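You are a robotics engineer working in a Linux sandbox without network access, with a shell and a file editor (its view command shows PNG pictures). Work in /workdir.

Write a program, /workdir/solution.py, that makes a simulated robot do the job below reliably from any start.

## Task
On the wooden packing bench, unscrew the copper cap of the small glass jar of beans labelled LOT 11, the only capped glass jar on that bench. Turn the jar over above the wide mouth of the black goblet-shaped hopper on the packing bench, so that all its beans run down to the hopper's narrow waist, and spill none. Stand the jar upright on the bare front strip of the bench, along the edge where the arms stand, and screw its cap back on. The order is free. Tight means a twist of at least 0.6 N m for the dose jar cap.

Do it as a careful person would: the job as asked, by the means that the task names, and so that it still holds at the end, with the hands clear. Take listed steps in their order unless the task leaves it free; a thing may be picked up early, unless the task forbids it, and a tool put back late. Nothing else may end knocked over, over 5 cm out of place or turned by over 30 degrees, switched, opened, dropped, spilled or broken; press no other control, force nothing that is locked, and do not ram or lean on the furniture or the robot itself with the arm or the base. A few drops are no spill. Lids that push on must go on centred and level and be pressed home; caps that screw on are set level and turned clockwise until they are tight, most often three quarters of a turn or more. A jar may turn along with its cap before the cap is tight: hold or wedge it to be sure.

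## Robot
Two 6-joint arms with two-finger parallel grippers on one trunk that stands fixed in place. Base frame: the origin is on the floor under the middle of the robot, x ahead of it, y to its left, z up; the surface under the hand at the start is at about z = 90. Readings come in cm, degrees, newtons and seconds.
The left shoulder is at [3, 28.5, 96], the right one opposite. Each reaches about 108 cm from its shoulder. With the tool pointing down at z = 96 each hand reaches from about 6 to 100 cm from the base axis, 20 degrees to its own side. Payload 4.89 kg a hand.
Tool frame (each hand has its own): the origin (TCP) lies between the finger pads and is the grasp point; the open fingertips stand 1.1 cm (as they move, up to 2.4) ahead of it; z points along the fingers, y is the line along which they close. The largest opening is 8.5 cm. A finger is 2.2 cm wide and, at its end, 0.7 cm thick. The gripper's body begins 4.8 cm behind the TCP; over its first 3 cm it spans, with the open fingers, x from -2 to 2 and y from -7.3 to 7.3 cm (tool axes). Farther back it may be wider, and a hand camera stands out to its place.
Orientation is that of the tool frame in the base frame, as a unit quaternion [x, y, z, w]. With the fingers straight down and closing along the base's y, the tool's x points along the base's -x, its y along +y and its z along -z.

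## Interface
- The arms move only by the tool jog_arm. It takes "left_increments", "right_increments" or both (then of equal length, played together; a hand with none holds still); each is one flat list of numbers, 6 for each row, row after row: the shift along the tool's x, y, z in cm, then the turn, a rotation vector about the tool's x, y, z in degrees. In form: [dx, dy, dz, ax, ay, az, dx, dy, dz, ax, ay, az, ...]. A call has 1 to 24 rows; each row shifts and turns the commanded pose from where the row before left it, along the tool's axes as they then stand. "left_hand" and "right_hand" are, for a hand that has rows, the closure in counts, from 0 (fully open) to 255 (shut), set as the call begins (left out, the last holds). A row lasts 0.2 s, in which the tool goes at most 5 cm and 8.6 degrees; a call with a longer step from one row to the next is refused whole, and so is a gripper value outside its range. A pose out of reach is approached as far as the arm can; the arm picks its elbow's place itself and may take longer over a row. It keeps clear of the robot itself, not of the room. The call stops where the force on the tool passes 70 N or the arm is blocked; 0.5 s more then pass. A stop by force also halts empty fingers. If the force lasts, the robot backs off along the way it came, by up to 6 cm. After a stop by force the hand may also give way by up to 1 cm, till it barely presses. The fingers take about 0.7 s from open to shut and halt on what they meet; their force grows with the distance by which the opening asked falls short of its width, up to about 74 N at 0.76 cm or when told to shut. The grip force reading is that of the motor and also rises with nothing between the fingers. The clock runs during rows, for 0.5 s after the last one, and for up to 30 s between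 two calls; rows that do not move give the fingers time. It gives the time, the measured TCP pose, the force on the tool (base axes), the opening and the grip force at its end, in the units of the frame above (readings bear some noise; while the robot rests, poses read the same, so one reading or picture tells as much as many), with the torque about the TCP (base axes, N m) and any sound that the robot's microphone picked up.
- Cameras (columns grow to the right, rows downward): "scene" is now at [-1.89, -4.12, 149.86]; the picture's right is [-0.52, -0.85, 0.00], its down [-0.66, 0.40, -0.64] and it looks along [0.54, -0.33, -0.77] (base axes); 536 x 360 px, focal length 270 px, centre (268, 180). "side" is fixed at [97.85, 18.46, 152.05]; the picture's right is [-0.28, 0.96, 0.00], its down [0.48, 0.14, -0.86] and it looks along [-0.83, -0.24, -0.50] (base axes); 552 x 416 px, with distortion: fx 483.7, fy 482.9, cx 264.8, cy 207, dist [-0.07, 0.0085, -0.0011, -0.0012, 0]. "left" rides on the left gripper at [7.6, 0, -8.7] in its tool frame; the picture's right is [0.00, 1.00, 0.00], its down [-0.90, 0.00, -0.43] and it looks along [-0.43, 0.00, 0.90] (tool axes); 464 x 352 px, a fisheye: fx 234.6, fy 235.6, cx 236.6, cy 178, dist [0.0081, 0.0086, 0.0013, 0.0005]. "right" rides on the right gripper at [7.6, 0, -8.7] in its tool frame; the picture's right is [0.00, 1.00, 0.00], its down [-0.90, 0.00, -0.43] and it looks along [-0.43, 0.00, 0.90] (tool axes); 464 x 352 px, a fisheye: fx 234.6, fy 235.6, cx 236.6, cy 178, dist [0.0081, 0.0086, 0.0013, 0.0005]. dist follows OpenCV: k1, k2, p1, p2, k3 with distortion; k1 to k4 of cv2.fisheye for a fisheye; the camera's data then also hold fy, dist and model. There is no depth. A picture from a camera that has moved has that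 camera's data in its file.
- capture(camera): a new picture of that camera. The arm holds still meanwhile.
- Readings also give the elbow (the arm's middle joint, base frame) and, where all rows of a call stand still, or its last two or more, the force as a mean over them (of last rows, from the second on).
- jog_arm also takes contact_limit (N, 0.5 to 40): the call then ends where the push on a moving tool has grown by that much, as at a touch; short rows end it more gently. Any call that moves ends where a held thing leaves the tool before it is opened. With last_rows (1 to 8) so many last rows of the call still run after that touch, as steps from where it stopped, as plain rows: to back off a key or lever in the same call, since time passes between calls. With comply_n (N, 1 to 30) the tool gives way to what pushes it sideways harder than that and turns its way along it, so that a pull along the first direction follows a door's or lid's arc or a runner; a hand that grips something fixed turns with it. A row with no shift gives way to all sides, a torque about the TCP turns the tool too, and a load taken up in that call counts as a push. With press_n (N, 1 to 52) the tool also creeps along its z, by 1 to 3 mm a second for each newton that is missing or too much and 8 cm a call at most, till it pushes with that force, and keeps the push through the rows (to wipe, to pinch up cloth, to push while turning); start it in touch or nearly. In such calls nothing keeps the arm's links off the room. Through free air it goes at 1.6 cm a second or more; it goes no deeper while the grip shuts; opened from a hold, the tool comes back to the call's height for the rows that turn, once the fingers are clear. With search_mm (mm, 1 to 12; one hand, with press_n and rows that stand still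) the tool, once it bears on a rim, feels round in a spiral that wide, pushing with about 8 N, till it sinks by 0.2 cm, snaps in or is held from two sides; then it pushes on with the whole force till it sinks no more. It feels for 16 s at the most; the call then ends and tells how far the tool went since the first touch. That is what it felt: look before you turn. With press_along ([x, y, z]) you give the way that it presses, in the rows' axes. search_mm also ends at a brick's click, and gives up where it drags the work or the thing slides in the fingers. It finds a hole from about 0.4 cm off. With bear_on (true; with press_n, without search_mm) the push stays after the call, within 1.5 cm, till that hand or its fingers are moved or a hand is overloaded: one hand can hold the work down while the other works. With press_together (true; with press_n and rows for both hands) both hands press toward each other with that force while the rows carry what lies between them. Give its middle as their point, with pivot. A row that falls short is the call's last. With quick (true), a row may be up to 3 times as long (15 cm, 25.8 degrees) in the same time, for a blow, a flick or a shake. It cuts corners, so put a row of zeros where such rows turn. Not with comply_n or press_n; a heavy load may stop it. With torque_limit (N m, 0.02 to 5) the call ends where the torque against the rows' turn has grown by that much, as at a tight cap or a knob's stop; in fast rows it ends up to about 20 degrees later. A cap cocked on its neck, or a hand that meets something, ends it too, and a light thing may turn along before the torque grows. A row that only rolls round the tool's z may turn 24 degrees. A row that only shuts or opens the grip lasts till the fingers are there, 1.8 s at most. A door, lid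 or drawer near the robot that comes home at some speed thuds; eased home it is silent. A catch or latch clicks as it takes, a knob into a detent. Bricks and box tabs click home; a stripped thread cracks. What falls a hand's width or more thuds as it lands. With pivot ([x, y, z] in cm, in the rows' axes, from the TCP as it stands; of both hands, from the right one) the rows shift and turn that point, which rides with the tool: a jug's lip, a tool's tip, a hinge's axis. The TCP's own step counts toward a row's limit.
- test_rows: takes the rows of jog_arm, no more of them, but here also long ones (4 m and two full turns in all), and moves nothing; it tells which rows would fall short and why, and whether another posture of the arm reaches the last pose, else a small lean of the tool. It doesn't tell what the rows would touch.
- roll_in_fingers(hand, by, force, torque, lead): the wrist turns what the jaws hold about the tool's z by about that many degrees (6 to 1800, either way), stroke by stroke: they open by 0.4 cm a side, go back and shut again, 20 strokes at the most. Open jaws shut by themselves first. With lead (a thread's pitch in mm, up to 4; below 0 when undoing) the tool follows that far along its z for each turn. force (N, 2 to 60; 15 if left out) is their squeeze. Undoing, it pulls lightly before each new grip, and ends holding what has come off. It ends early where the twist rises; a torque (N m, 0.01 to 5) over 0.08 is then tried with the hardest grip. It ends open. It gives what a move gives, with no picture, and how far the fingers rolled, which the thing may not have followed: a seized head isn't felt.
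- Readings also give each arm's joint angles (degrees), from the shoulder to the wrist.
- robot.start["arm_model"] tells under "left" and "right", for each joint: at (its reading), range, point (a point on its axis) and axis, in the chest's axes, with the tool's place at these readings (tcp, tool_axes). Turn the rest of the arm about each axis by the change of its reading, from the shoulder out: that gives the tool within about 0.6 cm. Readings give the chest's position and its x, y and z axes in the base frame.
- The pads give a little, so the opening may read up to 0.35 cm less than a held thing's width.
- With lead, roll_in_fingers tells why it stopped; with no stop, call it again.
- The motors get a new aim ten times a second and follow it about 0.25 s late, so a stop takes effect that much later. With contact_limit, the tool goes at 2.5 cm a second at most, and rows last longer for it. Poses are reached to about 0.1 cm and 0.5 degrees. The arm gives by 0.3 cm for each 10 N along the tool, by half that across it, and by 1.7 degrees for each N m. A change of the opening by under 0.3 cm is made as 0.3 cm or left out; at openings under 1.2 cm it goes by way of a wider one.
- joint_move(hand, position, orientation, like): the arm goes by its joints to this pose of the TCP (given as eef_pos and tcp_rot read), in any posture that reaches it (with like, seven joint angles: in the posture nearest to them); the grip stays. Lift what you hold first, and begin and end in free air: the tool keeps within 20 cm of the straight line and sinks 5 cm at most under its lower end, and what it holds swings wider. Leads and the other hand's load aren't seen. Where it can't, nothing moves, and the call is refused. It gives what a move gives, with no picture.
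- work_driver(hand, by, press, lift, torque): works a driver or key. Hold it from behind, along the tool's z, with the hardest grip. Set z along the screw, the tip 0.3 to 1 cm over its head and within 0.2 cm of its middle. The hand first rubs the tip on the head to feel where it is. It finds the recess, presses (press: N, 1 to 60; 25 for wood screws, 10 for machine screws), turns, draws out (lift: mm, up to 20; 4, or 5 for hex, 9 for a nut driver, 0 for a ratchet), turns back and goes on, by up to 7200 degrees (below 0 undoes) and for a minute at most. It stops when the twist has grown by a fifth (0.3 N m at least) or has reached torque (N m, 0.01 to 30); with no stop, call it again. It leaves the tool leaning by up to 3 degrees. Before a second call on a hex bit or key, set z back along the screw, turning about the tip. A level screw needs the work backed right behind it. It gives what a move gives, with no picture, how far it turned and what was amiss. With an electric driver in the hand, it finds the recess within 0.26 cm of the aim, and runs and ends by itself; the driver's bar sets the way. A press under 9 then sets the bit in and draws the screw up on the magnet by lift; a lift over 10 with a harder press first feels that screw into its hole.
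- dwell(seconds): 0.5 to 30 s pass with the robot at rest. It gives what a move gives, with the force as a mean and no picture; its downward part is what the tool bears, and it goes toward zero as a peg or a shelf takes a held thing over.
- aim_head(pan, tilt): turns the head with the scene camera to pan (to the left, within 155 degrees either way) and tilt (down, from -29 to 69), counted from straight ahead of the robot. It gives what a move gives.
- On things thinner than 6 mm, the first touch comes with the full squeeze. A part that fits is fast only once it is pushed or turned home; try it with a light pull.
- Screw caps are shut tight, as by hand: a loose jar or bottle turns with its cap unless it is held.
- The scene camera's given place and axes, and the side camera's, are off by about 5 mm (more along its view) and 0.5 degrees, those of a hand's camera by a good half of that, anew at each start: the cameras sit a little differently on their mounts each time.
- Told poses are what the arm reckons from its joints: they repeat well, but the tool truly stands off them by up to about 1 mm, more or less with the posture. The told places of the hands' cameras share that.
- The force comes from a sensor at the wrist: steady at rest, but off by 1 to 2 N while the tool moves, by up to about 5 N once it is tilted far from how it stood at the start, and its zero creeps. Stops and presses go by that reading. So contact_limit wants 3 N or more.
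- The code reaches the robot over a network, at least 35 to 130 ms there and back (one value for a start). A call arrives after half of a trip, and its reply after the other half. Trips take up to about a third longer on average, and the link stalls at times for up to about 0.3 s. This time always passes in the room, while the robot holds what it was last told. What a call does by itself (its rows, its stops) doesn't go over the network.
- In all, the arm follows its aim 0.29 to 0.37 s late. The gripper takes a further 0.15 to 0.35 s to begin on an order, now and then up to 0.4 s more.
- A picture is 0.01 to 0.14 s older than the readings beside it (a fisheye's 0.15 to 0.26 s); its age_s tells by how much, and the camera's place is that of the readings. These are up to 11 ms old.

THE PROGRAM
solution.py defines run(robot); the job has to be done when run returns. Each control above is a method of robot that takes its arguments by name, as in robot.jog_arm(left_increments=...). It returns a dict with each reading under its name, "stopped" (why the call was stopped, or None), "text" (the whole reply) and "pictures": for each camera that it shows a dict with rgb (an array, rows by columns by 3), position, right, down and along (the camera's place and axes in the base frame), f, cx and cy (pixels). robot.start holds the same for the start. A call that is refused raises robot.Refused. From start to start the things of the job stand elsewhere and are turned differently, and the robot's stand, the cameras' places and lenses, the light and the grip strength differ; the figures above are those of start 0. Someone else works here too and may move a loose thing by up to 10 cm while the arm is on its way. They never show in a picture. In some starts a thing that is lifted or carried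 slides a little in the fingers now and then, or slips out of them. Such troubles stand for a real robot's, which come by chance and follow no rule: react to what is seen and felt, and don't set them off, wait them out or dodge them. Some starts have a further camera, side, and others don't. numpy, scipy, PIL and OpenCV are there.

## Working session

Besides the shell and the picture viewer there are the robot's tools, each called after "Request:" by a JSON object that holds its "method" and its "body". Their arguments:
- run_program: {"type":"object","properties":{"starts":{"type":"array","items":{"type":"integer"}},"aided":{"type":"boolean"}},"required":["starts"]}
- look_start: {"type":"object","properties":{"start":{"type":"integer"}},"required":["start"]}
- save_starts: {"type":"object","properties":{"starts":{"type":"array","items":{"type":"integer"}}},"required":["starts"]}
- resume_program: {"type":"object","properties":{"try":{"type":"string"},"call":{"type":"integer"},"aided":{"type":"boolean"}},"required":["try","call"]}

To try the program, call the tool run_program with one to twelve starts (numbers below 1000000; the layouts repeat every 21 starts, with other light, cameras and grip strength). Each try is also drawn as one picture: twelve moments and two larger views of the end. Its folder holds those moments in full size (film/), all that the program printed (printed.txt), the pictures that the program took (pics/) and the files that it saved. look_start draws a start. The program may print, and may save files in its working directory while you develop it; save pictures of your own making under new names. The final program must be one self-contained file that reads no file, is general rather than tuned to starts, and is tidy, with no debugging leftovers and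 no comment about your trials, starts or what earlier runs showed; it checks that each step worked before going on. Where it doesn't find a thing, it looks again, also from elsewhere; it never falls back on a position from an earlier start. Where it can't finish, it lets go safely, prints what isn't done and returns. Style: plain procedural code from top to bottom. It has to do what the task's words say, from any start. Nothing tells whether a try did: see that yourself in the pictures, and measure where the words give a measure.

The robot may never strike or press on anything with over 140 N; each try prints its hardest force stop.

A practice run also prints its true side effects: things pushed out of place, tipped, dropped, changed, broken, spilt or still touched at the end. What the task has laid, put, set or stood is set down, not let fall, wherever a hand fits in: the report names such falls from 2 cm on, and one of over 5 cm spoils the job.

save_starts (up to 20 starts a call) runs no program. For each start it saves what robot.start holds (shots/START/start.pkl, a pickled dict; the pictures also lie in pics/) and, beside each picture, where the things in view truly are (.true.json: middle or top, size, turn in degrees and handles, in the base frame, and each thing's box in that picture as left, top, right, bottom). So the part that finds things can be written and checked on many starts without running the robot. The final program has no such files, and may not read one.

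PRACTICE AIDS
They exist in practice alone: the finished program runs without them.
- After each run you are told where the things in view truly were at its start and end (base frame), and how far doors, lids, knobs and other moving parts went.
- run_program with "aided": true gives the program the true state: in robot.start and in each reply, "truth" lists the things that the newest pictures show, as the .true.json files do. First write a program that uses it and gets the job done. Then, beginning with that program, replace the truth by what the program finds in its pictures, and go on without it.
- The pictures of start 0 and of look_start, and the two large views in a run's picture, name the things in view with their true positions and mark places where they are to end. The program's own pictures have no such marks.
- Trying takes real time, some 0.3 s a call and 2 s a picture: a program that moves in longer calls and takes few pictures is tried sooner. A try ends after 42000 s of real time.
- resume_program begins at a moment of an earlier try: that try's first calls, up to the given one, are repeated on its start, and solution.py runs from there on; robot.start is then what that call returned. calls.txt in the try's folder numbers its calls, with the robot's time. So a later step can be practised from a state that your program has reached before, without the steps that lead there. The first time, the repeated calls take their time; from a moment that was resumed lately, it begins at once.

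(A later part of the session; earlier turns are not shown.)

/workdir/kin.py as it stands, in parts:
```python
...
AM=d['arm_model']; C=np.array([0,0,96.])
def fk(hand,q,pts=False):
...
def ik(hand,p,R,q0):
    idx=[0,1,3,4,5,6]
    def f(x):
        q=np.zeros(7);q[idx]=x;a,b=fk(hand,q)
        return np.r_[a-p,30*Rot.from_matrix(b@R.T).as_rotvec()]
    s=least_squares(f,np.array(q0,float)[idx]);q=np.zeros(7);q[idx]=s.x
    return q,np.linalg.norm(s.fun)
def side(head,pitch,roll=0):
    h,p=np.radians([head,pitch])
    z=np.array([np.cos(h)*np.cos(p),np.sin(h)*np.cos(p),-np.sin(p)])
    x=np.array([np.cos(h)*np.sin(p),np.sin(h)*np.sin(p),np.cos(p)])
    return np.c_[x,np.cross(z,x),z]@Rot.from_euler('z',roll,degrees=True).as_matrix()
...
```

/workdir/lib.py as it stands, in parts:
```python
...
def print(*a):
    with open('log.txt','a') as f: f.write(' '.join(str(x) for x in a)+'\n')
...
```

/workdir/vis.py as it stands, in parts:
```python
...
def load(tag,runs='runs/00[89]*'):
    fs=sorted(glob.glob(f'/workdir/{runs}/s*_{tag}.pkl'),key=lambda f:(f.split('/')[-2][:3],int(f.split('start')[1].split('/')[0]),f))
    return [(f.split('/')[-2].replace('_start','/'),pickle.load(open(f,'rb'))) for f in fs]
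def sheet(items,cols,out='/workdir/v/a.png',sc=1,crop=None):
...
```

```bash
cd /workdir; ls; cat lib.py; echo ------; cat e6.py
```

```text
e1.py
e2.py
e3.py
e4.py
e5.py
e6.py
e7.py
e8.py
e9.py
head.sh
kin.py
last.sh
lib.py
libp.py
m.py
mont.py
pics
runs
see.py
see0.py
shots
slides.py
solution.py
start0
t1.py
tab.py
v
vis.py
import numpy as np, cv2, pickle
from scipy.spatial.transform import Rotation as Rot
np.set_printoptions(precision=2,suppress=True,linewidth=200)
UP=np.array([0,0,1.])
S={}
def note(r):
    S['r']=r; return r
def pose(hand):
    r=S['r']; return np.array(r[hand+'_eef_pos']),Rot.from_quat(r[hand+'_tcp_rot']).as_matrix()
def side(head,pitch,roll=0):
    h,p=np.radians([head,pitch])
    z=np.array([np.cos(h)*np.cos(p),np.sin(h)*np.cos(p),-np.sin(p)])
    x=np.array([np.cos(h)*np.sin(p),np.sin(h)*np.sin(p),np.cos(p)])
    return np.c_[x,np.cross(z,x),z]@Rot.from_euler('z',roll,degrees=True).as_matrix()
def down(cam_head):
    h=np.radians(cam_head); x=np.array([np.cos(h),np.sin(h),0]); z=-UP
    return np.c_[x,np.cross(z,x),z]
def rows_through(p,R,way,step=3.,turn=7.):
    rows=[]
    for p1,R1 in way:
        p1=np.array(p1,float); R1=R if R1 is None else R1
        w=Rot.from_matrix(R.T@R1).as_rotvec(degrees=True)
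        n=max(1,int(np.ceil(max(np.linalg.norm(p1-p)/step,np.linalg.norm(w)/turn))))
        d=(p1-p)/n; dR=Rot.from_rotvec(w/n,degrees=True).as_matrix()
        for i in range(n):
            rows.append(np.r_[R.T@d,w/n]); R=R@dR
        p=p1
    return rows
def play(robot,hand,rows,grip=None,**kw):
    for i in range(0,len(rows),24):
        a={hand+'_increments':[float(v) for r in rows[i:i+24] for v in r]}
        if grip is not None: a[hand+'_hand']=int(grip)
        r=note(robot.jog_arm(**a,**kw))
        if r['stopped']: print('STOP',r['stopped']); break
    return r
def move(robot,hand,*way,step=3.,turn=7.,**kw):
    return play(robot,hand,rows_through(*pose(hand),way,step,turn),**kw)
def grip(robot,hand,c,n=1):
    return play(robot,hand,[np.zeros(6)]*n,grip=c)
def show(tag,hand):
    r=S['r']; p,R=pose(hand)
    print(tag,'t',r['t'],hand,p,'z',R[:,2]*100,'x',R[:,0]*100,'F',r[hand+'_force'],'T',r[hand+'_torque'],'w',r[hand+'_gripper_width'],r[hand+'_grip_force'],'q',r[hand+'_joint angles'])
def snap(robot,cam,name=None):
    r=robot.capture(camera=cam)
    if name: pickle.dump(r,open(name+'.pkl','wb'))
    return r
def truth(r,name):
    for t in r.get('truth',[]):
        if t['name']==name: return t
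def tr(r,tag=''):
    print('  TR',tag,[(t['name'][:12],t['centre'],t.get('yaw'),t.get('tilt')) for t in r.get('truth',[]) if 'dose jar' in t['name'] or 'hopper' in t['name']])
def extra(r):
    print('  X',[l for l in r['text'].split('\n') if not l.startswith(('left_','right_','chest','head'))])
def show(tag,hand):
    r=S['r']; p,R=pose(hand)
    ang='head %.1f pitch %.1f roll %.1f'%(np.degrees(np.arctan2(R[1,2],R[0,2])),-np.degrees(np.arcsin(R[2,2])),np.degrees(np.arctan2(-R[2,1],R[2,0]))) if R[2,2]>-0.9 else 'cam %.1f tilt %.1f'%(np.degrees(np.arctan2(R[1,0],R[0,0])),np.degrees(np.arccos(min(1,-R[2,2]))))
    print(tag,'t',r['t'],hand[0],p,ang,'F',r[hand+'_force'],'T',r[hand+'_torque'],'w',r[hand+'_gripper_width'],r[hand+'_grip_force'])
K={}
def note(r):
    S['r']=r
    for t in r.get('truth',[]):
        if t['name'] in ('single dose jar','dose jar cap','spare hopper','bench edge'): K[t['name']]=t
    return r
def rel(tag):
    out=tag+' t%.1f'%S['r']['t']
    for n,h in (('single dose jar','left'),('dose jar cap','right')):
        p,R=pose(h); t=K[n]; d=R.T@(np.array(t['centre'])-p)
        out+=' | %s %s y%s t%s'%(n[-3:],t['centre'],t['yaw'],t['tilt'])+(' rel %s w%.2f'%(d,S['r'][h+'_gripper_width']) if np.linalg.norm(d)<8 else '')
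    print(out,'| hop',K['spare hopper']['centre'][:2])
def roll(robot,deg,n=1,dz=0,**kw):
    return play(robot,'right',[np.array([0,0,dz/n,0,0,deg/n])]*n,**kw)
def heading_for(p):
    d=np.array(p[:2])-[6,42]
    return np.degrees(np.arctan2(d[1],d[0]))+5
def print(*a):
    with open('log.txt','a') as f: f.write(' '.join(str(x) for x in a)+'\n')
N=[0]
def snap(robot,cam,tag='x'):
    r=robot.capture(camera=cam); N[0]+=1
    for t in r.get('truth',[]):
        if t['name'] in K or t['name'] in ('single dose jar','dose jar cap','spare hopper','bench edge'): K[t['name']]=t
    pickle.dump(dict(pic=r['pictures'][cam],K=dict(K),left=pose('left'),right=pose('right'),w=(S['r']['left_gripper_width'],S['r']['right_gripper_width'])),open('s%02d_%s_%s.pkl'%(N[0],tag,cam),'wb'))
    return r
------
def run(robot):
    note(robot.start); rel('start')
    C=lambda n:np.array(K[n]['centre'])
    jar=C('single dose jar'); hd=heading_for(jar)
    R=side(hd,17); g=np.r_[jar[:2],93.4]
    p0=g-R[:,2]*10+UP*18
    move(robot,'right',([42,-25,126],down(180)),step=5); snap(robot,'right','survey')
    move(robot,'left',([42,10,122],down(180)),step=5); snap(robot,'left','survey'); rel('survey')
    move(robot,'right',([40,-40,126],down(-150)),step=5)
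    note(robot.joint_move(hand='left',position=list(p0),orientation=list(Rot.from_matrix(R).as_quat()),like=[10,0,0,130,35,-60,0])); rel('flip'); snap(robot,'left','flip')
    for k in range(3):
        g=np.r_[C('single dose jar')[:2],93.4]
        move(robot,'left',(g-R[:,2]*10,R)); rel('pre'); snap(robot,'left','pre')
        if np.linalg.norm(C('single dose jar')[:2]-g[:2])<0.3: break
    move(robot,'left',(g,R),step=2); rel('at'); snap(robot,'left','at')
    grip(robot,'left',255); rel('grip')
    hop=C('spare hopper')
    spot=np.array([K['bench edge']['top'][0]+1,max(8,hop[1]+19),93.4]); hd=heading_for(spot); R=side(hd,17)
    move(robot,'left',(g+UP*1.2,None),step=1); rel('lift')
    move(robot,'left',(spot+UP*1.2,R),step=2); rel('carry')
    move(robot,'left',(spot-UP*0.5,R),step=0.25,contact_limit=4); rel('down')
    grip(robot,'left',60); move(robot,'left',(spot,R)); grip(robot,'left',255); rel('regrip'); snap(robot,'left','held')
    c=C('dose jar cap')
    move(robot,'right',(np.r_[c[:2],116],down(hd-48)),step=5,turn=8.5)
    move(robot,'right',(np.r_[c[:2],102],down(hd+48)),grip=25); snap(robot,'right','above')
    move(robot,'right',(np.r_[c[:2],102],down(hd-48)),grip=25); snap(robot,'right','above')
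    move(robot,'right',(np.r_[c[:2],98.4],down(hd-48)),step=0.5,contact_limit=5); rel('oncap')
    for s in range(4):
        grip(robot,'right',255)
        roll(robot,-96,12 if s==0 else 8,dz=-0.4*96/360); rel('turn')
        if s<3: grip(robot,'right',35); roll(robot,96,4)
    p,Rr=pose('right')
    move(robot,'right',(p+UP*2,Rr),step=0.3,contact_limit=5); rel('capoff'); snap(robot,'right','capoff'); snap(robot,'left','capoff')
    move(robot,'right',(np.r_[p[:2],114],Rr)); rel('capup'); snap(robot,'left','open')
    move(robot,'right',([42,-52,116],down(hd-20))); rel('park'); snap(robot,'right','park')
    move(robot,'left',(np.r_[spot[:2],112],R),step=2); rel('jarup'); snap(robot,'left','jarup')
    hop=C('spare hopper'); hp=heading_for(hop)
    a=R.T@UP
    def at(phi,pitch,h):
        Rp=side(hp,pitch,phi); ax=Rp@a
        lat=side(hp,0)[:,1]*np.sign(SG)
        lip=ax*4.1
        low=-UP-ax*(-ax[2]); 
        if abs(phi)>=50 and abs(phi)<=140: lip=lip+2.7*low/np.linalg.norm(low)
        return Rp,ax,lip
    SG=-1
    def way(phi,pitch,h,back):
        Rp=side(hp,pitch,SG*phi); ax=Rp@a; lat=side(hp,0)[:,1]*SG
        m=hop-lat*back-ax*4.1
        return (np.r_[m[:2],105+h],Rp)
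    move(robot,'left',way(0,17,7,2.5),step=2.5); rel('over')
    if np.linalg.norm(C('spare hopper')-hop)>0.3:
        hop=C('spare hopper'); hp=heading_for(hop); move(robot,'left',way(0,17,7,2.5),step=2.5); rel('over')
    move(robot,'left',way(30,22,6.5,2.5),way(45,25,6.3,2.5),turn=6); rel('45'); snap(robot,'left','roll45')
    move(robot,'left',way(80,25,5.8,2),way(100,25,5.8,1.5),turn=2.5); rel('100')
    move(robot,'left',way(120,25,6,1),way(140,22,6.5,0.5),turn=2.5); rel('140')
    move(robot,'left',way(162,15,8.5,0),way(162,0,10.5,0),turn=5); rel('162'); snap(robot,'left','inv'); show('inv','left')
    move(robot,'left',way(140,20,9,0),way(70,20,9,1),way(0,17,9,2),turn=8); rel('back')
    move(robot,'left',(np.r_[spot[:2],113],R),step=3); rel('ret')
    move(robot,'left',(spot+UP*2,R),step=3); rel('low'); snap(robot,'left','low')
    move(robot,'left',(spot-UP*1.5,R),step=0.25,contact_limit=4); rel('down')
    grip(robot,'left',60); move(robot,'left',(spot,R)); grip(robot,'left',255); rel('regrip'); snap(robot,'left','empty')
    Rr=down(hd+48)
    move(robot,'right',(np.r_[spot[:2],116],Rr),step=4); rel('capback'); snap(robot,'right','capback')
    p,_=pose('right'); off=C('single dose jar')-C('dose jar cap')
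    p[:2]+=off[:2]
    move(robot,'right',(np.r_[p[:2],101],Rr)); rel('capnear'); snap(robot,'left','capnear'); snap(robot,'right','capnear')
    move(robot,'right',(np.r_[p[:2],97.5],Rr),step=0.2,contact_limit=5); rel('capon'); show('on','right'); snap(robot,'left','capon')
    for s in range(6):
        grip(robot,'right',255)
        r=roll(robot,96,16,dz=0.4*96/360,torque_limit=0.8); rel('turn'); show('turn','right')
        if r['stopped']: break
        grip(robot,'right',35); roll(robot,-96,4)
    grip(robot,'right',20); p,Rr=pose('right'); move(robot,'right',(np.r_[p[:2],120],Rr))
    grip(robot,'left',0); p,R=pose('left'); move(robot,'left',(p-R[:,2]*10,R)); rel('end'); snap(robot,'left','end')
```

```bash
cd /workdir; cat see0.py; echo -----; cat see.py; echo -----; cat t1.py; echo -----; cat vis.py; echo ----; cat m.py; echo ----; cat kin.py; nproc; free -g
```

```text
import numpy as np, cv2
def project(pic, points):
    d = np.asarray(points, float) - pic["position"]
    x, y, z = d @ pic["right"], d @ pic["down"], d @ pic["along"]
    if pic.get("model") == "fisheye":
        r = np.hypot(x, y) + 1e-9
        a = np.arctan2(r, z)
        scale = a * np.polyval([*pic["dist"][::-1], 1.0], a * a) / r
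    else:
        scale = 1.0 / np.maximum(z, 1e-3)
    return np.stack([pic["cx"] + pic["f"] * scale * x, pic["cy"] + pic.get("fy", pic["f"]) * scale * y], -1)
-----
import numpy as np, cv2
from see0 import project
UP=np.array([0,0,1.]); BENCH=90.
ANGLES = np.linspace(0, 2 * np.pi, 60, endpoint=False)
RING = np.c_[np.cos(ANGLES), np.sin(ANGLES), 0 * ANGLES]
CAP_RINGS=[(3.02,0.67,"all"),(3.1,-0.7,"near")]
def sample(image, uv):
    flat = uv.reshape(-1, 2).astype(np.float32)
    pad = -len(flat) % 512
    grid = np.pad(flat, ((0, pad), (0, 0))).reshape(-1, 512, 2)
    out = cv2.remap(image, grid, None, cv2.INTER_LINEAR, borderMode=cv2.BORDER_REPLICATE)
    return out.reshape(len(flat) + pad, -1)[:len(flat)].reshape(*uv.shape[:-1], -1)
def in_view(pic, uv, between=False):
    rows, cols = pic["rgb"].shape[:2]
    u, v = uv[..., 0], uv[..., 1]
    seen = (u > 2) & (u < cols - 3) & (v > 2) & (v < rows - 3)
    if pic.get("model") == "fisheye":
        seen &= np.hypot(u - pic["cx"], v - pic["cy"]) < 255
        seen &= (v < 205) | ((np.abs(u - pic["cx"]) < 70) & (v < 312))
    return seen
def tones(pic, blur):
    """Brightness, redness and yellowness, as logarithms."""
    log = np.log(cv2.GaussianBlur(pic["rgb"].astype(np.float32), (0, 0), blur) + 20)
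    r, g, b = cv2.split(log)
    return cv2.merge([(r + g + b) / 3, 2.5 * (r - g), 1.2 * (g - b)])
def slopes(pic, blur):
    image = tones(pic, blur) * blur
    return cv2.Sobel(image, -1, 1, 0, scale=0.125), cv2.Sobel(image, -1, 0, 1, scale=0.125)
def outline_score(pic, slope, centres, rings, knee=0.03):
    total, count = 0.0, 0.0
    for radius, height, part in rings:
        points = centres[:, None] + radius * RING + height * UP
        uv = project(pic, points)
        run = np.roll(uv, 1, 1) - np.roll(uv, -1, 1)
        run /= np.linalg.norm(run, axis=-1, keepdims=True) + 1e-9
        du, dv = sample(slope[0], uv), sample(slope[1], uv)
        across = np.linalg.norm(du * run[..., 1:] - dv * run[..., :1], axis=-1)
        along = np.linalg.norm(du * run[..., :1] + dv * run[..., 1:], axis=-1)
        edge = np.maximum(across - along, 0)
        near = ((pic["position"] - points) * RING).sum(-1) > 0
        used = {"all": near | True, "near": near, "far": ~near}[part]
        total = total + (edge / (edge + knee) * used * in_view(pic,uv)).sum(1)
        count = count + used.sum(1)
    return total / np.maximum(count, 1)
def grid_about(centre, reach, step):
    axes = [np.arange(-round(r / step), round(r / step) + 1) * step for r in reach]
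    return centre + np.stack(np.meshgrid(*axes, indexing="ij"), -1).reshape(-1, 3)
def fit_outline(pics, guess, reach, rings, step=0.2):
    reach=np.array(reach,float)
    for blur,step in ((2.0,step),(1.2,step/2.5),(1.0,step/6)):
        places = grid_about(guess, reach, step)
        score = np.mean([outline_score(p, slopes(p, blur), places, rings) for p in pics],0)
        guess = places[score.argmax()]
        reach=np.minimum(reach,1.6*step)
    return guess, score.max()
def wood_tone(pic, tone):
    uv=project(pic,grid_about(np.array([48,0,BENCH]),(10,50,0),2))
    return np.median(sample(tone,uv)[in_view(pic,uv)],0)
def copper_share(pic, tone, centres):
    red = cv2.dilate(tone[...,1], np.ones((3,3))) - wood_tone(pic,tone)[1]
    uv=project(pic,centres[:,None]+2.9*RING+0.3*UP)
    return np.clip((sample(red,uv)[...,0]-0.05)/0.2,0,1).mean(1)
-----
from vis import *
from see import *
import time
np.set_printoptions(precision=2,suppress=True)
items=[(n,d['pic'],np.array(d['K']['dose jar cap']['centre'])) for n,d in load('survey_left')]
for s in range(0,40,2):
    import json
    d=pickle.load(open(f'shots/{s}/start.pkl','rb')); c=[t for t in json.load(open(f'shots/{s}/pics/000_left.true.json'))['things'] if t['name']=='dose jar cap']
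    if c: items.append((s,d['pictures']['left'],np.array(c[0]['centre'])))
for n,pic,c in items:
    t=time.time()
    G=grid_about(np.array([50,10,97.1]),(24,36,0),0.4)
    cs=copper_share(pic,tones(pic,1),G); G=G[cs>0.25]; cs=cs[cs>0.25]
    s=outline_score(pic,slopes(pic,1.5),G,CAP_RINGS)
    tot=s*np.minimum(cs+0.3,1)
    i=tot.argmax(); far=np.linalg.norm(G-c,axis=1)>2.5; j=np.where(far,tot,0).argmax()
    print(n,G[i]-c,'%.2f %.2f | %.2f %.2f'%(s[i],cs[i],s[j],cs[j]),G[j][:2],'%.1fs'%(time.time()-t))
-----
import pickle,glob,sys,numpy as np,cv2
def load(tag,runs='runs/00[89]*'):
    fs=sorted(glob.glob(f'/workdir/{runs}/s*_{tag}.pkl'),key=lambda f:(f.split('/')[-2][:3],int(f.split('start')[1].split('/')[0]),f))
    return [(f.split('/')[-2].replace('_start','/'),pickle.load(open(f,'rb'))) for f in fs]
def sheet(items,cols,out='/workdir/v/a.png',sc=1,crop=None):
    ims=[]
    for n,im in items:
        if im.ndim==2: im=np.dstack([im]*3)
        im=np.ascontiguousarray(np.clip(im,0,255).astype('uint8')[:,:,::-1])
        if crop: im=im[crop[1]:crop[3],crop[0]:crop[2]]
        im=cv2.resize(im,None,fx=sc,fy=sc,interpolation=cv2.INTER_CUBIC if sc>1 else cv2.INTER_AREA)
        cv2.putText(im,str(n),(3,12),0,0.45,(0,255,255),1); ims.append(im)
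    while len(ims)%cols: ims.append(ims[0]*0)
    cv2.imwrite(out,np.vstack([np.hstack(ims[i:i+cols]) for i in range(0,len(ims),cols)]))
----
import sys,cv2,numpy as np
# m.py out cols scale files...
out,cols,sc=sys.argv[1],int(sys.argv[2]),float(sys.argv[3])
ims=[]
for f in sys.argv[4:]:
    crop=None
    if ':' in f: f,c=f.split(':'); crop=[int(x) for x in c.split(',')]
    im=cv2.imread(f)
    if crop: im=im[crop[1]:crop[3],crop[0]:crop[2]]
    im=cv2.resize(im,None,fx=sc,fy=sc,interpolation=cv2.INTER_CUBIC if sc>1 else cv2.INTER_AREA)
    cv2.putText(im,f.split('/')[-1][:-4],(3,12),0,0.45,(0,255,255),1); ims.append(im)
H=max(i.shape[0] for i in ims);W=max(i.shape[1] for i in ims)
ims=[cv2.copyMakeBorder(i,0,H-i.shape[0],0,W-i.shape[1],0) for i in ims]
while len(ims)%cols: ims.append(ims[0]*0)
cv2.imwrite(out,np.vstack([np.hstack(ims[i:i+cols]) for i in range(0,len(ims),cols)]))
----
import pickle,numpy as np
from scipy.spatial.transform import Rotation as Rot
from scipy.optimize import least_squares
d=pickle.load(open('/workdir/shots/0/start.pkl','rb'))
AM=d['arm_model']; C=np.array([0,0,96.])
def fk(hand,q,pts=False):
    m=AM[hand]; R=np.eye(3); t=np.zeros(3); P=[]
    for i in range(7):
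        p=np.array(m['point'][i]); P.append(R@p+t+C)
        a=np.array(m['axis'][i])
        if not a.any(): continue
        r=Rot.from_rotvec(a/np.linalg.norm(a)*np.radians(q[i]-m['at'][i])).as_matrix()
        t=t+R@(p-r@p); R=R@r
    out=(R@np.array(m['tcp'])+t+C, R@np.array(m['tool_axes']).T)
    return out+(np.array(P),) if pts else out
def ik(hand,p,R,q0):
    idx=[0,1,3,4,5,6]
    def f(x):
        q=np.zeros(7);q[idx]=x;a,b=fk(hand,q)
        return np.r_[a-p,30*Rot.from_matrix(b@R.T).as_rotvec()]
    s=least_squares(f,np.array(q0,float)[idx]);q=np.zeros(7);q[idx]=s.x
    return q,np.linalg.norm(s.fun)
def side(head,pitch,roll=0):
    h,p=np.radians([head,pitch])
    z=np.array([np.cos(h)*np.cos(p),np.sin(h)*np.cos(p),-np.sin(p)])
    x=np.array([np.cos(h)*np.sin(p),np.sin(h)*np.sin(p),np.cos(p)])
    return np.c_[x,np.cross(z,x),z]@Rot.from_euler('z',roll,degrees=True).as_matrix()
if __name__=='__main__':
    np.set_printoptions(precision=1,suppress=True,linewidth=200)
    for nm,q0 in (('unflip',[40,20,0,130,200,90,170]),('flip',[40,20,0,120,60,-90,0])):
      for head in (-30,-45,-60,-75,-90):
        for p in ([38,12,93.5],[48,10,93.5],[53,5,93.5],[37,0,113],[55,-31,113]):
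            q,e=ik('left',np.array(p),side(head,12),q0)
            P=fk('left',q,True)[2]
            print(nm,head,p,q,round(e,2),'elbow',P[3],'w1',P[4],'w2',P[5])
2
               total        used        free      shared  buff/cache   available
Mem:               3           0           3           0           0           3
Swap:              0           0           0
```

```bash
cd /workdir; ls runs | head -80; ls runs/008_start0 2>/dev/null; python3 -c "
from vis import *
it=load('survey_left')[:6]+load('survey_right')[:6]
sheet([(n,d['pic']['rgb']) for n,d in it],3)
"
```

```text
003_start3
004_start3
005_start3
006_start3
007_start0
008_start1
008_start10
008_start11
008_start2
008_start4
008_start5
008_start6
008_start7
008_start8
008_start9
009_start12
009_start13
009_start14
009_start15
009_start16
009_start17
009_start18
009_start19
009_start20
009_start24
009_start27
009_start29
010_start17
011_start0
012_start0
```

View /workdir/v/a.png

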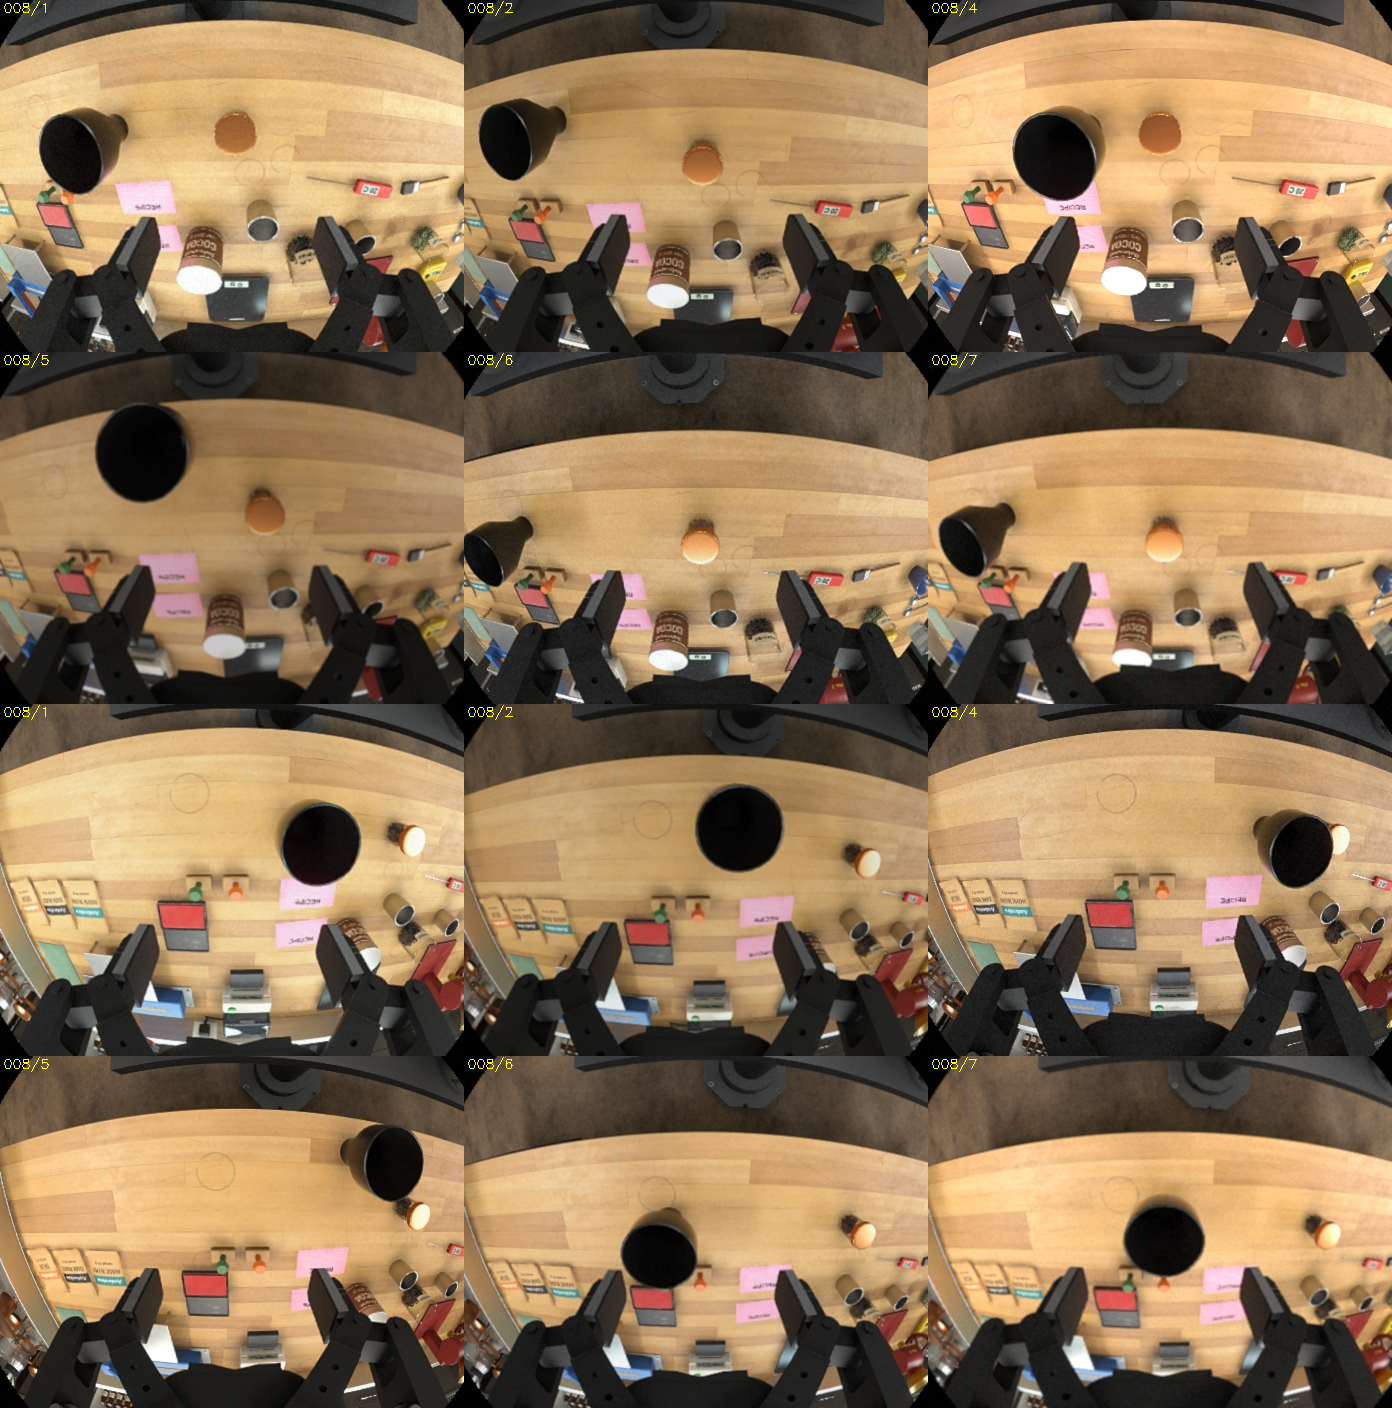

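View /workdir/start0/pics/000_scene.png

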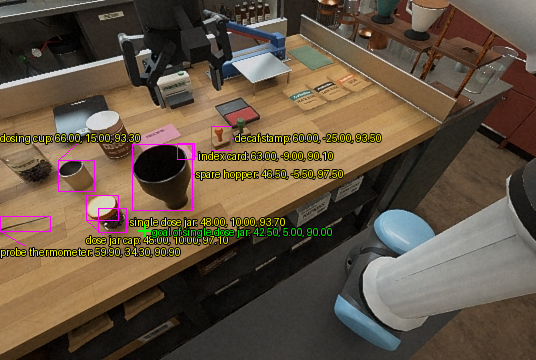

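```bash
cd /workdir; python3 - <<'E'
from kin import *
np.set_printoptions(precision=1,suppress=True,linewidth=200)
m=AM['left']
for k in m: print(k,np.array(m[k]).tolist())
def hf(p): return np.degrees(np.arctan2(p[1]-42,p[0]-6))+5
for p in ([35,8],[35,18.3],[35,25],[38.5,18.3],[45,8],[45,18],[33,15]):
  for back in (0,10):
    R=side(hf(p),17); P0=np.r_[p,93.4]-R[:,2]*back
    q,e=ik('left',P0,R,[10,0,0,130,35,-60,0]); P=fk('left',q,True)[2]
    print(p,back,'hd %.0f'%hf(p),q,round(e,2),'elbow',P[3],'w1',P[4],'w2',P[5],'w3',P[6])
E
cat slides.py; python3 slides.py runs/009 | head -60
```

```text
at [12.67, -8.48, 0.0, 80.28, 71.79, 90.0, 12.7]
range [[-170.0, 170.0], [-95.0, 112.0], [0.0, 0.0], [2.0, 164.0], [-66.0, 273.0], [-170.0, 170.0], [-175.0, 175.0]]
point [[6.0, 42.0, 0.0], [2.97, 28.54, 0.0], [2.97, 28.54, 0.0], [-0.27, 42.69, 42.04], [36.06, 34.52, 54.28], [33.27, 22.13, 54.28], [43.03, 19.94, 44.28]]
axis [[0.0, 0.0, -1.0], [0.2194, 0.9756, 0.0], [0.0, 0.0, 0.0], [0.2194, 0.9756, 0.0], [-0.2194, -0.9756, 0.0], [0.9756, -0.2194, -0.0002], [0.0002, 0.0, 1.0]]
slides [False, False, False, False, False, False, False]
tcp [43.03, 19.94, 30.07]
tool_axes [[-1.0, -0.0004, 0.0002], [-0.0004, 1.0, 0.0], [-0.0002, 0.0, -1.0]]
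[35, 8] 0 hd -45 [ 16.7  -9.6   0.  145.1  26.5 -63.5  -8.8] 0.0 elbow [ -1.   43.4 137.9] w1 [ 25.3  35.5 109.9] w2 [ 21.6  23.3 109.9] w3 [25.3 17.5 97.6]
[35, 8] 10 hd -45 [-26.5 -42.5   0.  157.4 -18.3 -25.9 -40.3] 0.92 elbow [-19.4  28.6 127.4] w1 [ 12.4  44.4 110.8] w2 [ 18.1  33.1 110.8] w3 [ 18.8  23.4 100.6]
[35, 18.3] 0 hd -34 [-20.1 -29.7   0.  156.7   9.3 -39.  -22.1] 0.0 elbow [-13.5  34.1 132.9] w1 [ 15.9  44.9 109.3] w2 [ 20.2  32.9 109.3] w3 [23.8 25.9 97.6]
[35, 18.3] 10 hd -34 [ -4.4 -55.3   0.  155.4 -11.3 -60.6 -13.1] 6.62 elbow [-28.8  38.6 120.2] w1 [  9.7  41.6 113.3] w2 [ 10.7  28.9 113.3] w3 [ 15.5  24.4 100.8]
[35, 25] 0 hd -25 [-46.5 -36.7   0.  160.9 -10.3 -26.3 -41.7] 2.52 elbow [-11.   23.1 130.1] w1 [ 11.3  46.6 108. ] w2 [ 20.5  37.8 108.1] w3 [24.4 28.9 97.8]
[35, 25] 10 hd -25 [ 15.9 -57.4   0.  156.   -8.6 -90.7  -2.8] 8.1 elbow [-28.6  51.2 118.9] w1 [  8.7  40.5 113. ] w2 [  5.2  28.3 113. ] w3 [ 11.5  26.6 100.5]
[38.5, 18.3] 0 hd -31 [ -8.1 -20.2   0.  151.9  20.3 -52.8 -13.4] 0.0 elbow [ -8.4  39.2 135.9] w1 [ 20.5  43.4 109.8] w2 [ 22.3  30.8 109.8] w3 [26.9 25.3 97.6]
[38.5, 18.3] 10 hd -31 [-24.8 -51.3   0.  155.7 -14.3 -42.  -23.3] 4.75 elbow [-23.8  27.4 122.6] w1 [ 10.6  43.4 112.9] w2 [ 16.   31.8 112.9] w3 [ 20.1  25.5 100.9]
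[45, 8] 0 hd -36 [ 17.3   2.1   0.  134.5  28.7 -72.1  -5.7] 0.0 elbow [  7.3  40.9 138.5] w1 [ 33.   32.8 110. ] w2 [ 29.2  20.7 110. ] w3 [34.  16.  97.6]
[45, 8] 10 hd -36 [  5.7 -19.6   0.  145.9  16.8 -61.1  -9.7] 0.0 elbow [ -8.3  42.7 136. ] w1 [ 23.2  39.6 112.8] w2 [ 21.9  26.9 112.8] w3 [ 26.3  21.6 100.5]
[45, 18] 0 hd -27 [  0.7  -7.5   0.  143.5  27.2 -65.3  -8.1] 0.0 elbow [  0.4  41.4 138.1] w1 [ 27.7  41.  109.9] w2 [ 27.5  28.3 110. ] w3 [32.9 24.1 97.6]
[45, 18] 10 hd -27 [-39.1 -40.9   0.  156.1 -11.4 -29.4 -32.9] 0.0 elbow [-15.1  23.9 128.1] w1 [ 12.4  46.3 111.4] w2 [ 20.4  36.4 111.4] w3 [ 24.3  28.4 100.5]
[33, 15] 0 hd -40 [ -8.9 -26.8   0.  155.3  13.5 -43.9 -18.5] 0.0 elbow [-12.9  38.3 133.9] w1 [ 17.5  43.1 109.5] w2 [ 19.4  30.5 109.6] w3 [22.6 23.7 97.6]
[33, 15] 10 hd -40 [ -3.6 -54.5   0.  155.4 -12.  -55.2 -15.6] 6.18 elbow [-28.5  39.1 120.7] w1 [  9.9  41.5 113.3] w2 [ 10.7  28.9 113.3] w3 [ 14.8  23.4 100.9]
import sys,re,glob,numpy as np
for f in sorted(glob.glob(sys.argv[1]+'*/log.txt')):
    prev={}; out=[]; last=''
    for l in open(f):
        if l.startswith('STOP') and 'as was asked' not in l and 'torque grew' not in l: out.append('  '+l[:150].strip())
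        if '| jar' not in l: continue
        parts=l.split('|')
        for i,n in ((1,'jar'),(2,'cap')):
            m=re.search(r'rel \[(.*?)\]',parts[i])
            v=np.array([float(x) for x in m.group(1).split()]) if m else None
            if n in prev and prev[n] is not None and (v is None or np.linalg.norm(v-prev[n])>0.25) and not l.startswith(('end','survey')): out.append('  %s: %s <- %s (%s)'%(parts[0],parts[i],prev[n],last))
            prev[n]=v
        if 'h' in prev and prev['h']!=parts[3]: out.append('  hopper moved '+parts[0]+parts[3])
        prev['h']=parts[3]; last=parts[0]
    print(f); print('\n'.join(out))
runs/009_start12/log.txt
  low t98.5 :  jar [38.0, 8.3, 95.4] y102.0 t1 rel [-0.13  0.02 -0.52] w5.09  <- [ 0.14 -0.02 -0.33] (ret t96.6 )
  regrip t104.7 :  jar [38.1, 8.3, 93.8] y102.0 t0 rel [ 0.28  0.03 -0.56] w5.12  <- [-0.17  0.01 -0.59] (down t100.8 )
runs/009_start13/log.txt
  turn t63.7 :  cap [48.4, 7.8, 97.6] y97.0 t1 rel [-0.05  0.    1.02] w6.21  <- [-0.08 -0.04  1.29] (turn t55.5 )
  park t72.6 :  cap [42.1, -52.0, 115.6] y25.0 t0 rel [-0.09 -0.    0.54] w6.16  <- [-0.08 -0.05  1.01] (capup t67.6 )
  low t103.3 :  jar [48.3, 8.2, 95.4] y75.0 t2 rel [-0.1  -0.02 -0.39] w5.12  <- [ 0.32  0.01 -0.04] (ret t101.4 )
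  regrip t110.1 :  jar [48.2, 8.1, 93.8] y74.0 t0 rel [ 0.32  0.02 -0.43] w5.12  <- [-0.18 -0.02 -0.32] (down t105.6 )
  capback t114.9 :  cap [48.4, 7.9, 116.6] y93.0 t0 rel [-0.06 -0.01 -0.55] w6.11  <- [-0.07  0.04  0.5 ] (regrip t110.1 )
  capnear t117.8 :  cap [48.2, 8.3, 102.0] y93.0 t0 rel [-0.08 -0.03 -0.98] w6.11  <- [-0.06 -0.01 -0.55] (capback t114.9 )
  turn t136.8 :  cap [48.2, 8.4, 97.3] y-97.0 t1 rel [-0.67  0.    0.21] w6.21  <- [-0.05  0.03 -1.02] (turn t127.1 )
runs/009_start14/log.txt
  park t77.3 :  cap [42.0, -52.0, 115.2] y25.0 t0 rel [ 0.08 -0.11  0.91] w6.16  <- [ 0.02 -0.03  1.29] (capup t72.2 )
  back t104.3 :  jar [41.6, -29.0, 114.3] y52.0 t0 rel [ 0.25  0.23 -0.06] w5.13  <- [ 0.25 -0.14 -0.06] (162 t99.1 )
runs/009_start15/log.txt

runs/009_start16/log.txt
  capback t117.5 :  cap [48.5, 8.0, 115.1] y116.0 t0 rel [-0.01 -0.02  0.93] w6.16  <- [-0.06  0.    1.21] (regrip t112.6 )
runs/009_start17/log.txt
  park t74.5 :  cap [41.9, -52.0, 115.0] y46.0 t0 rel [-0.05 -0.    0.95] w6.16  <- [-0.1  -0.06  1.28] (capup t69.5 )
  STOP stopped in row 8 (left hand): the held thing left the tool; the commanded pose is now the measured one
  jarup t77.0 :  jar [43.2, 9.4, 93.7] y101.0 t0  <- [ 0.38  0.1  -0.01] (park t74.5 )
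  STOP stopped in row 6 (left hand): the force on the tool passed its limit at 70 N (the readings are from after the stop); the commanded pose is now th
  STOP stopped in row 2 (left hand): the force on the tool passed its limit at 104 N (the readings are from after the stop); the commanded pose is now t
  regrip t110.0 :  jar [44.4, 9.0, 93.7] y104.0 t0 rel [-4.53  0.04  1.51] w0.00  <- [-4.35  0.23  1.58] (down t104.5 )
  capback t114.8 :  cap [43.5, 9.5, 115.5] y113.0 t1 rel [-0.03 -0.01  0.57] w6.16  <- [ 0.02 -0.04  0.94] (regrip t110.0 )
  STOP stopped in row 6 (left hand): the force on the tool passed its limit at 70 N (the readings are from after the stop) (hand on the other arm); the
  capnear t116.9 :  cap [44.3, 9.0, 102.3] y114.0 t1 rel [-0.03  0.01  0.05] w6.12  <- [-0.03 -0.01  0.57] (capback t114.8 )
  STOP stopped in row 1 (right hand): the held thing left the tool; the commanded pose is now the measured one
  turn t133.7 :  cap [44.2, 6.9, 98.7] y-1.0 t31 rel [1.93 0.56 4.51] w0.00  <- [0.02 0.05 0.04] (turn t124.2 )
  turn t143.5 :  cap [44.2, 6.9, 98.7] y-1.0 t31 rel [1.95 0.55 4.11] w0.00  <- [1.93 0.56 4.51] (turn t133.7 )
runs/009_start18/log.txt
  capback t114.6 :  cap [48.5, 8.1, 115.0] y116.0 t0 rel [ 0.02 -0.05  1.03] w6.16  <- [ 0.06 -0.    1.33] (regrip t110.5 )
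  capnear t116.6 :  cap [48.4, 8.0, 100.2] y116.0 t1 rel [ 0.1  -0.04  0.75] w6.16  <- [ 0.02 -0.05  1.03] (capback t114.6 )
runs/009_start19/log.txt

runs/009_start20/log.txt

runs/009_start24/log.txt
  back t101.0 :  jar [45.8, -30.1, 114.2] y67.0 t0 rel [ 0.28 -0.09 -0.06] w5.37  <- [ 0.51  0.08 -0.04] (162 t95.8 )
runs/009_start27/log.txt
  back t98.7 :  jar [51.3, -32.5, 114.4] y67.0 t0 rel [ 0.39 -0.06 -0.13] w5.31  <- [ 0.1   0.08 -0.11] (162 t93.5 )
runs/009_start29/log.txt
```

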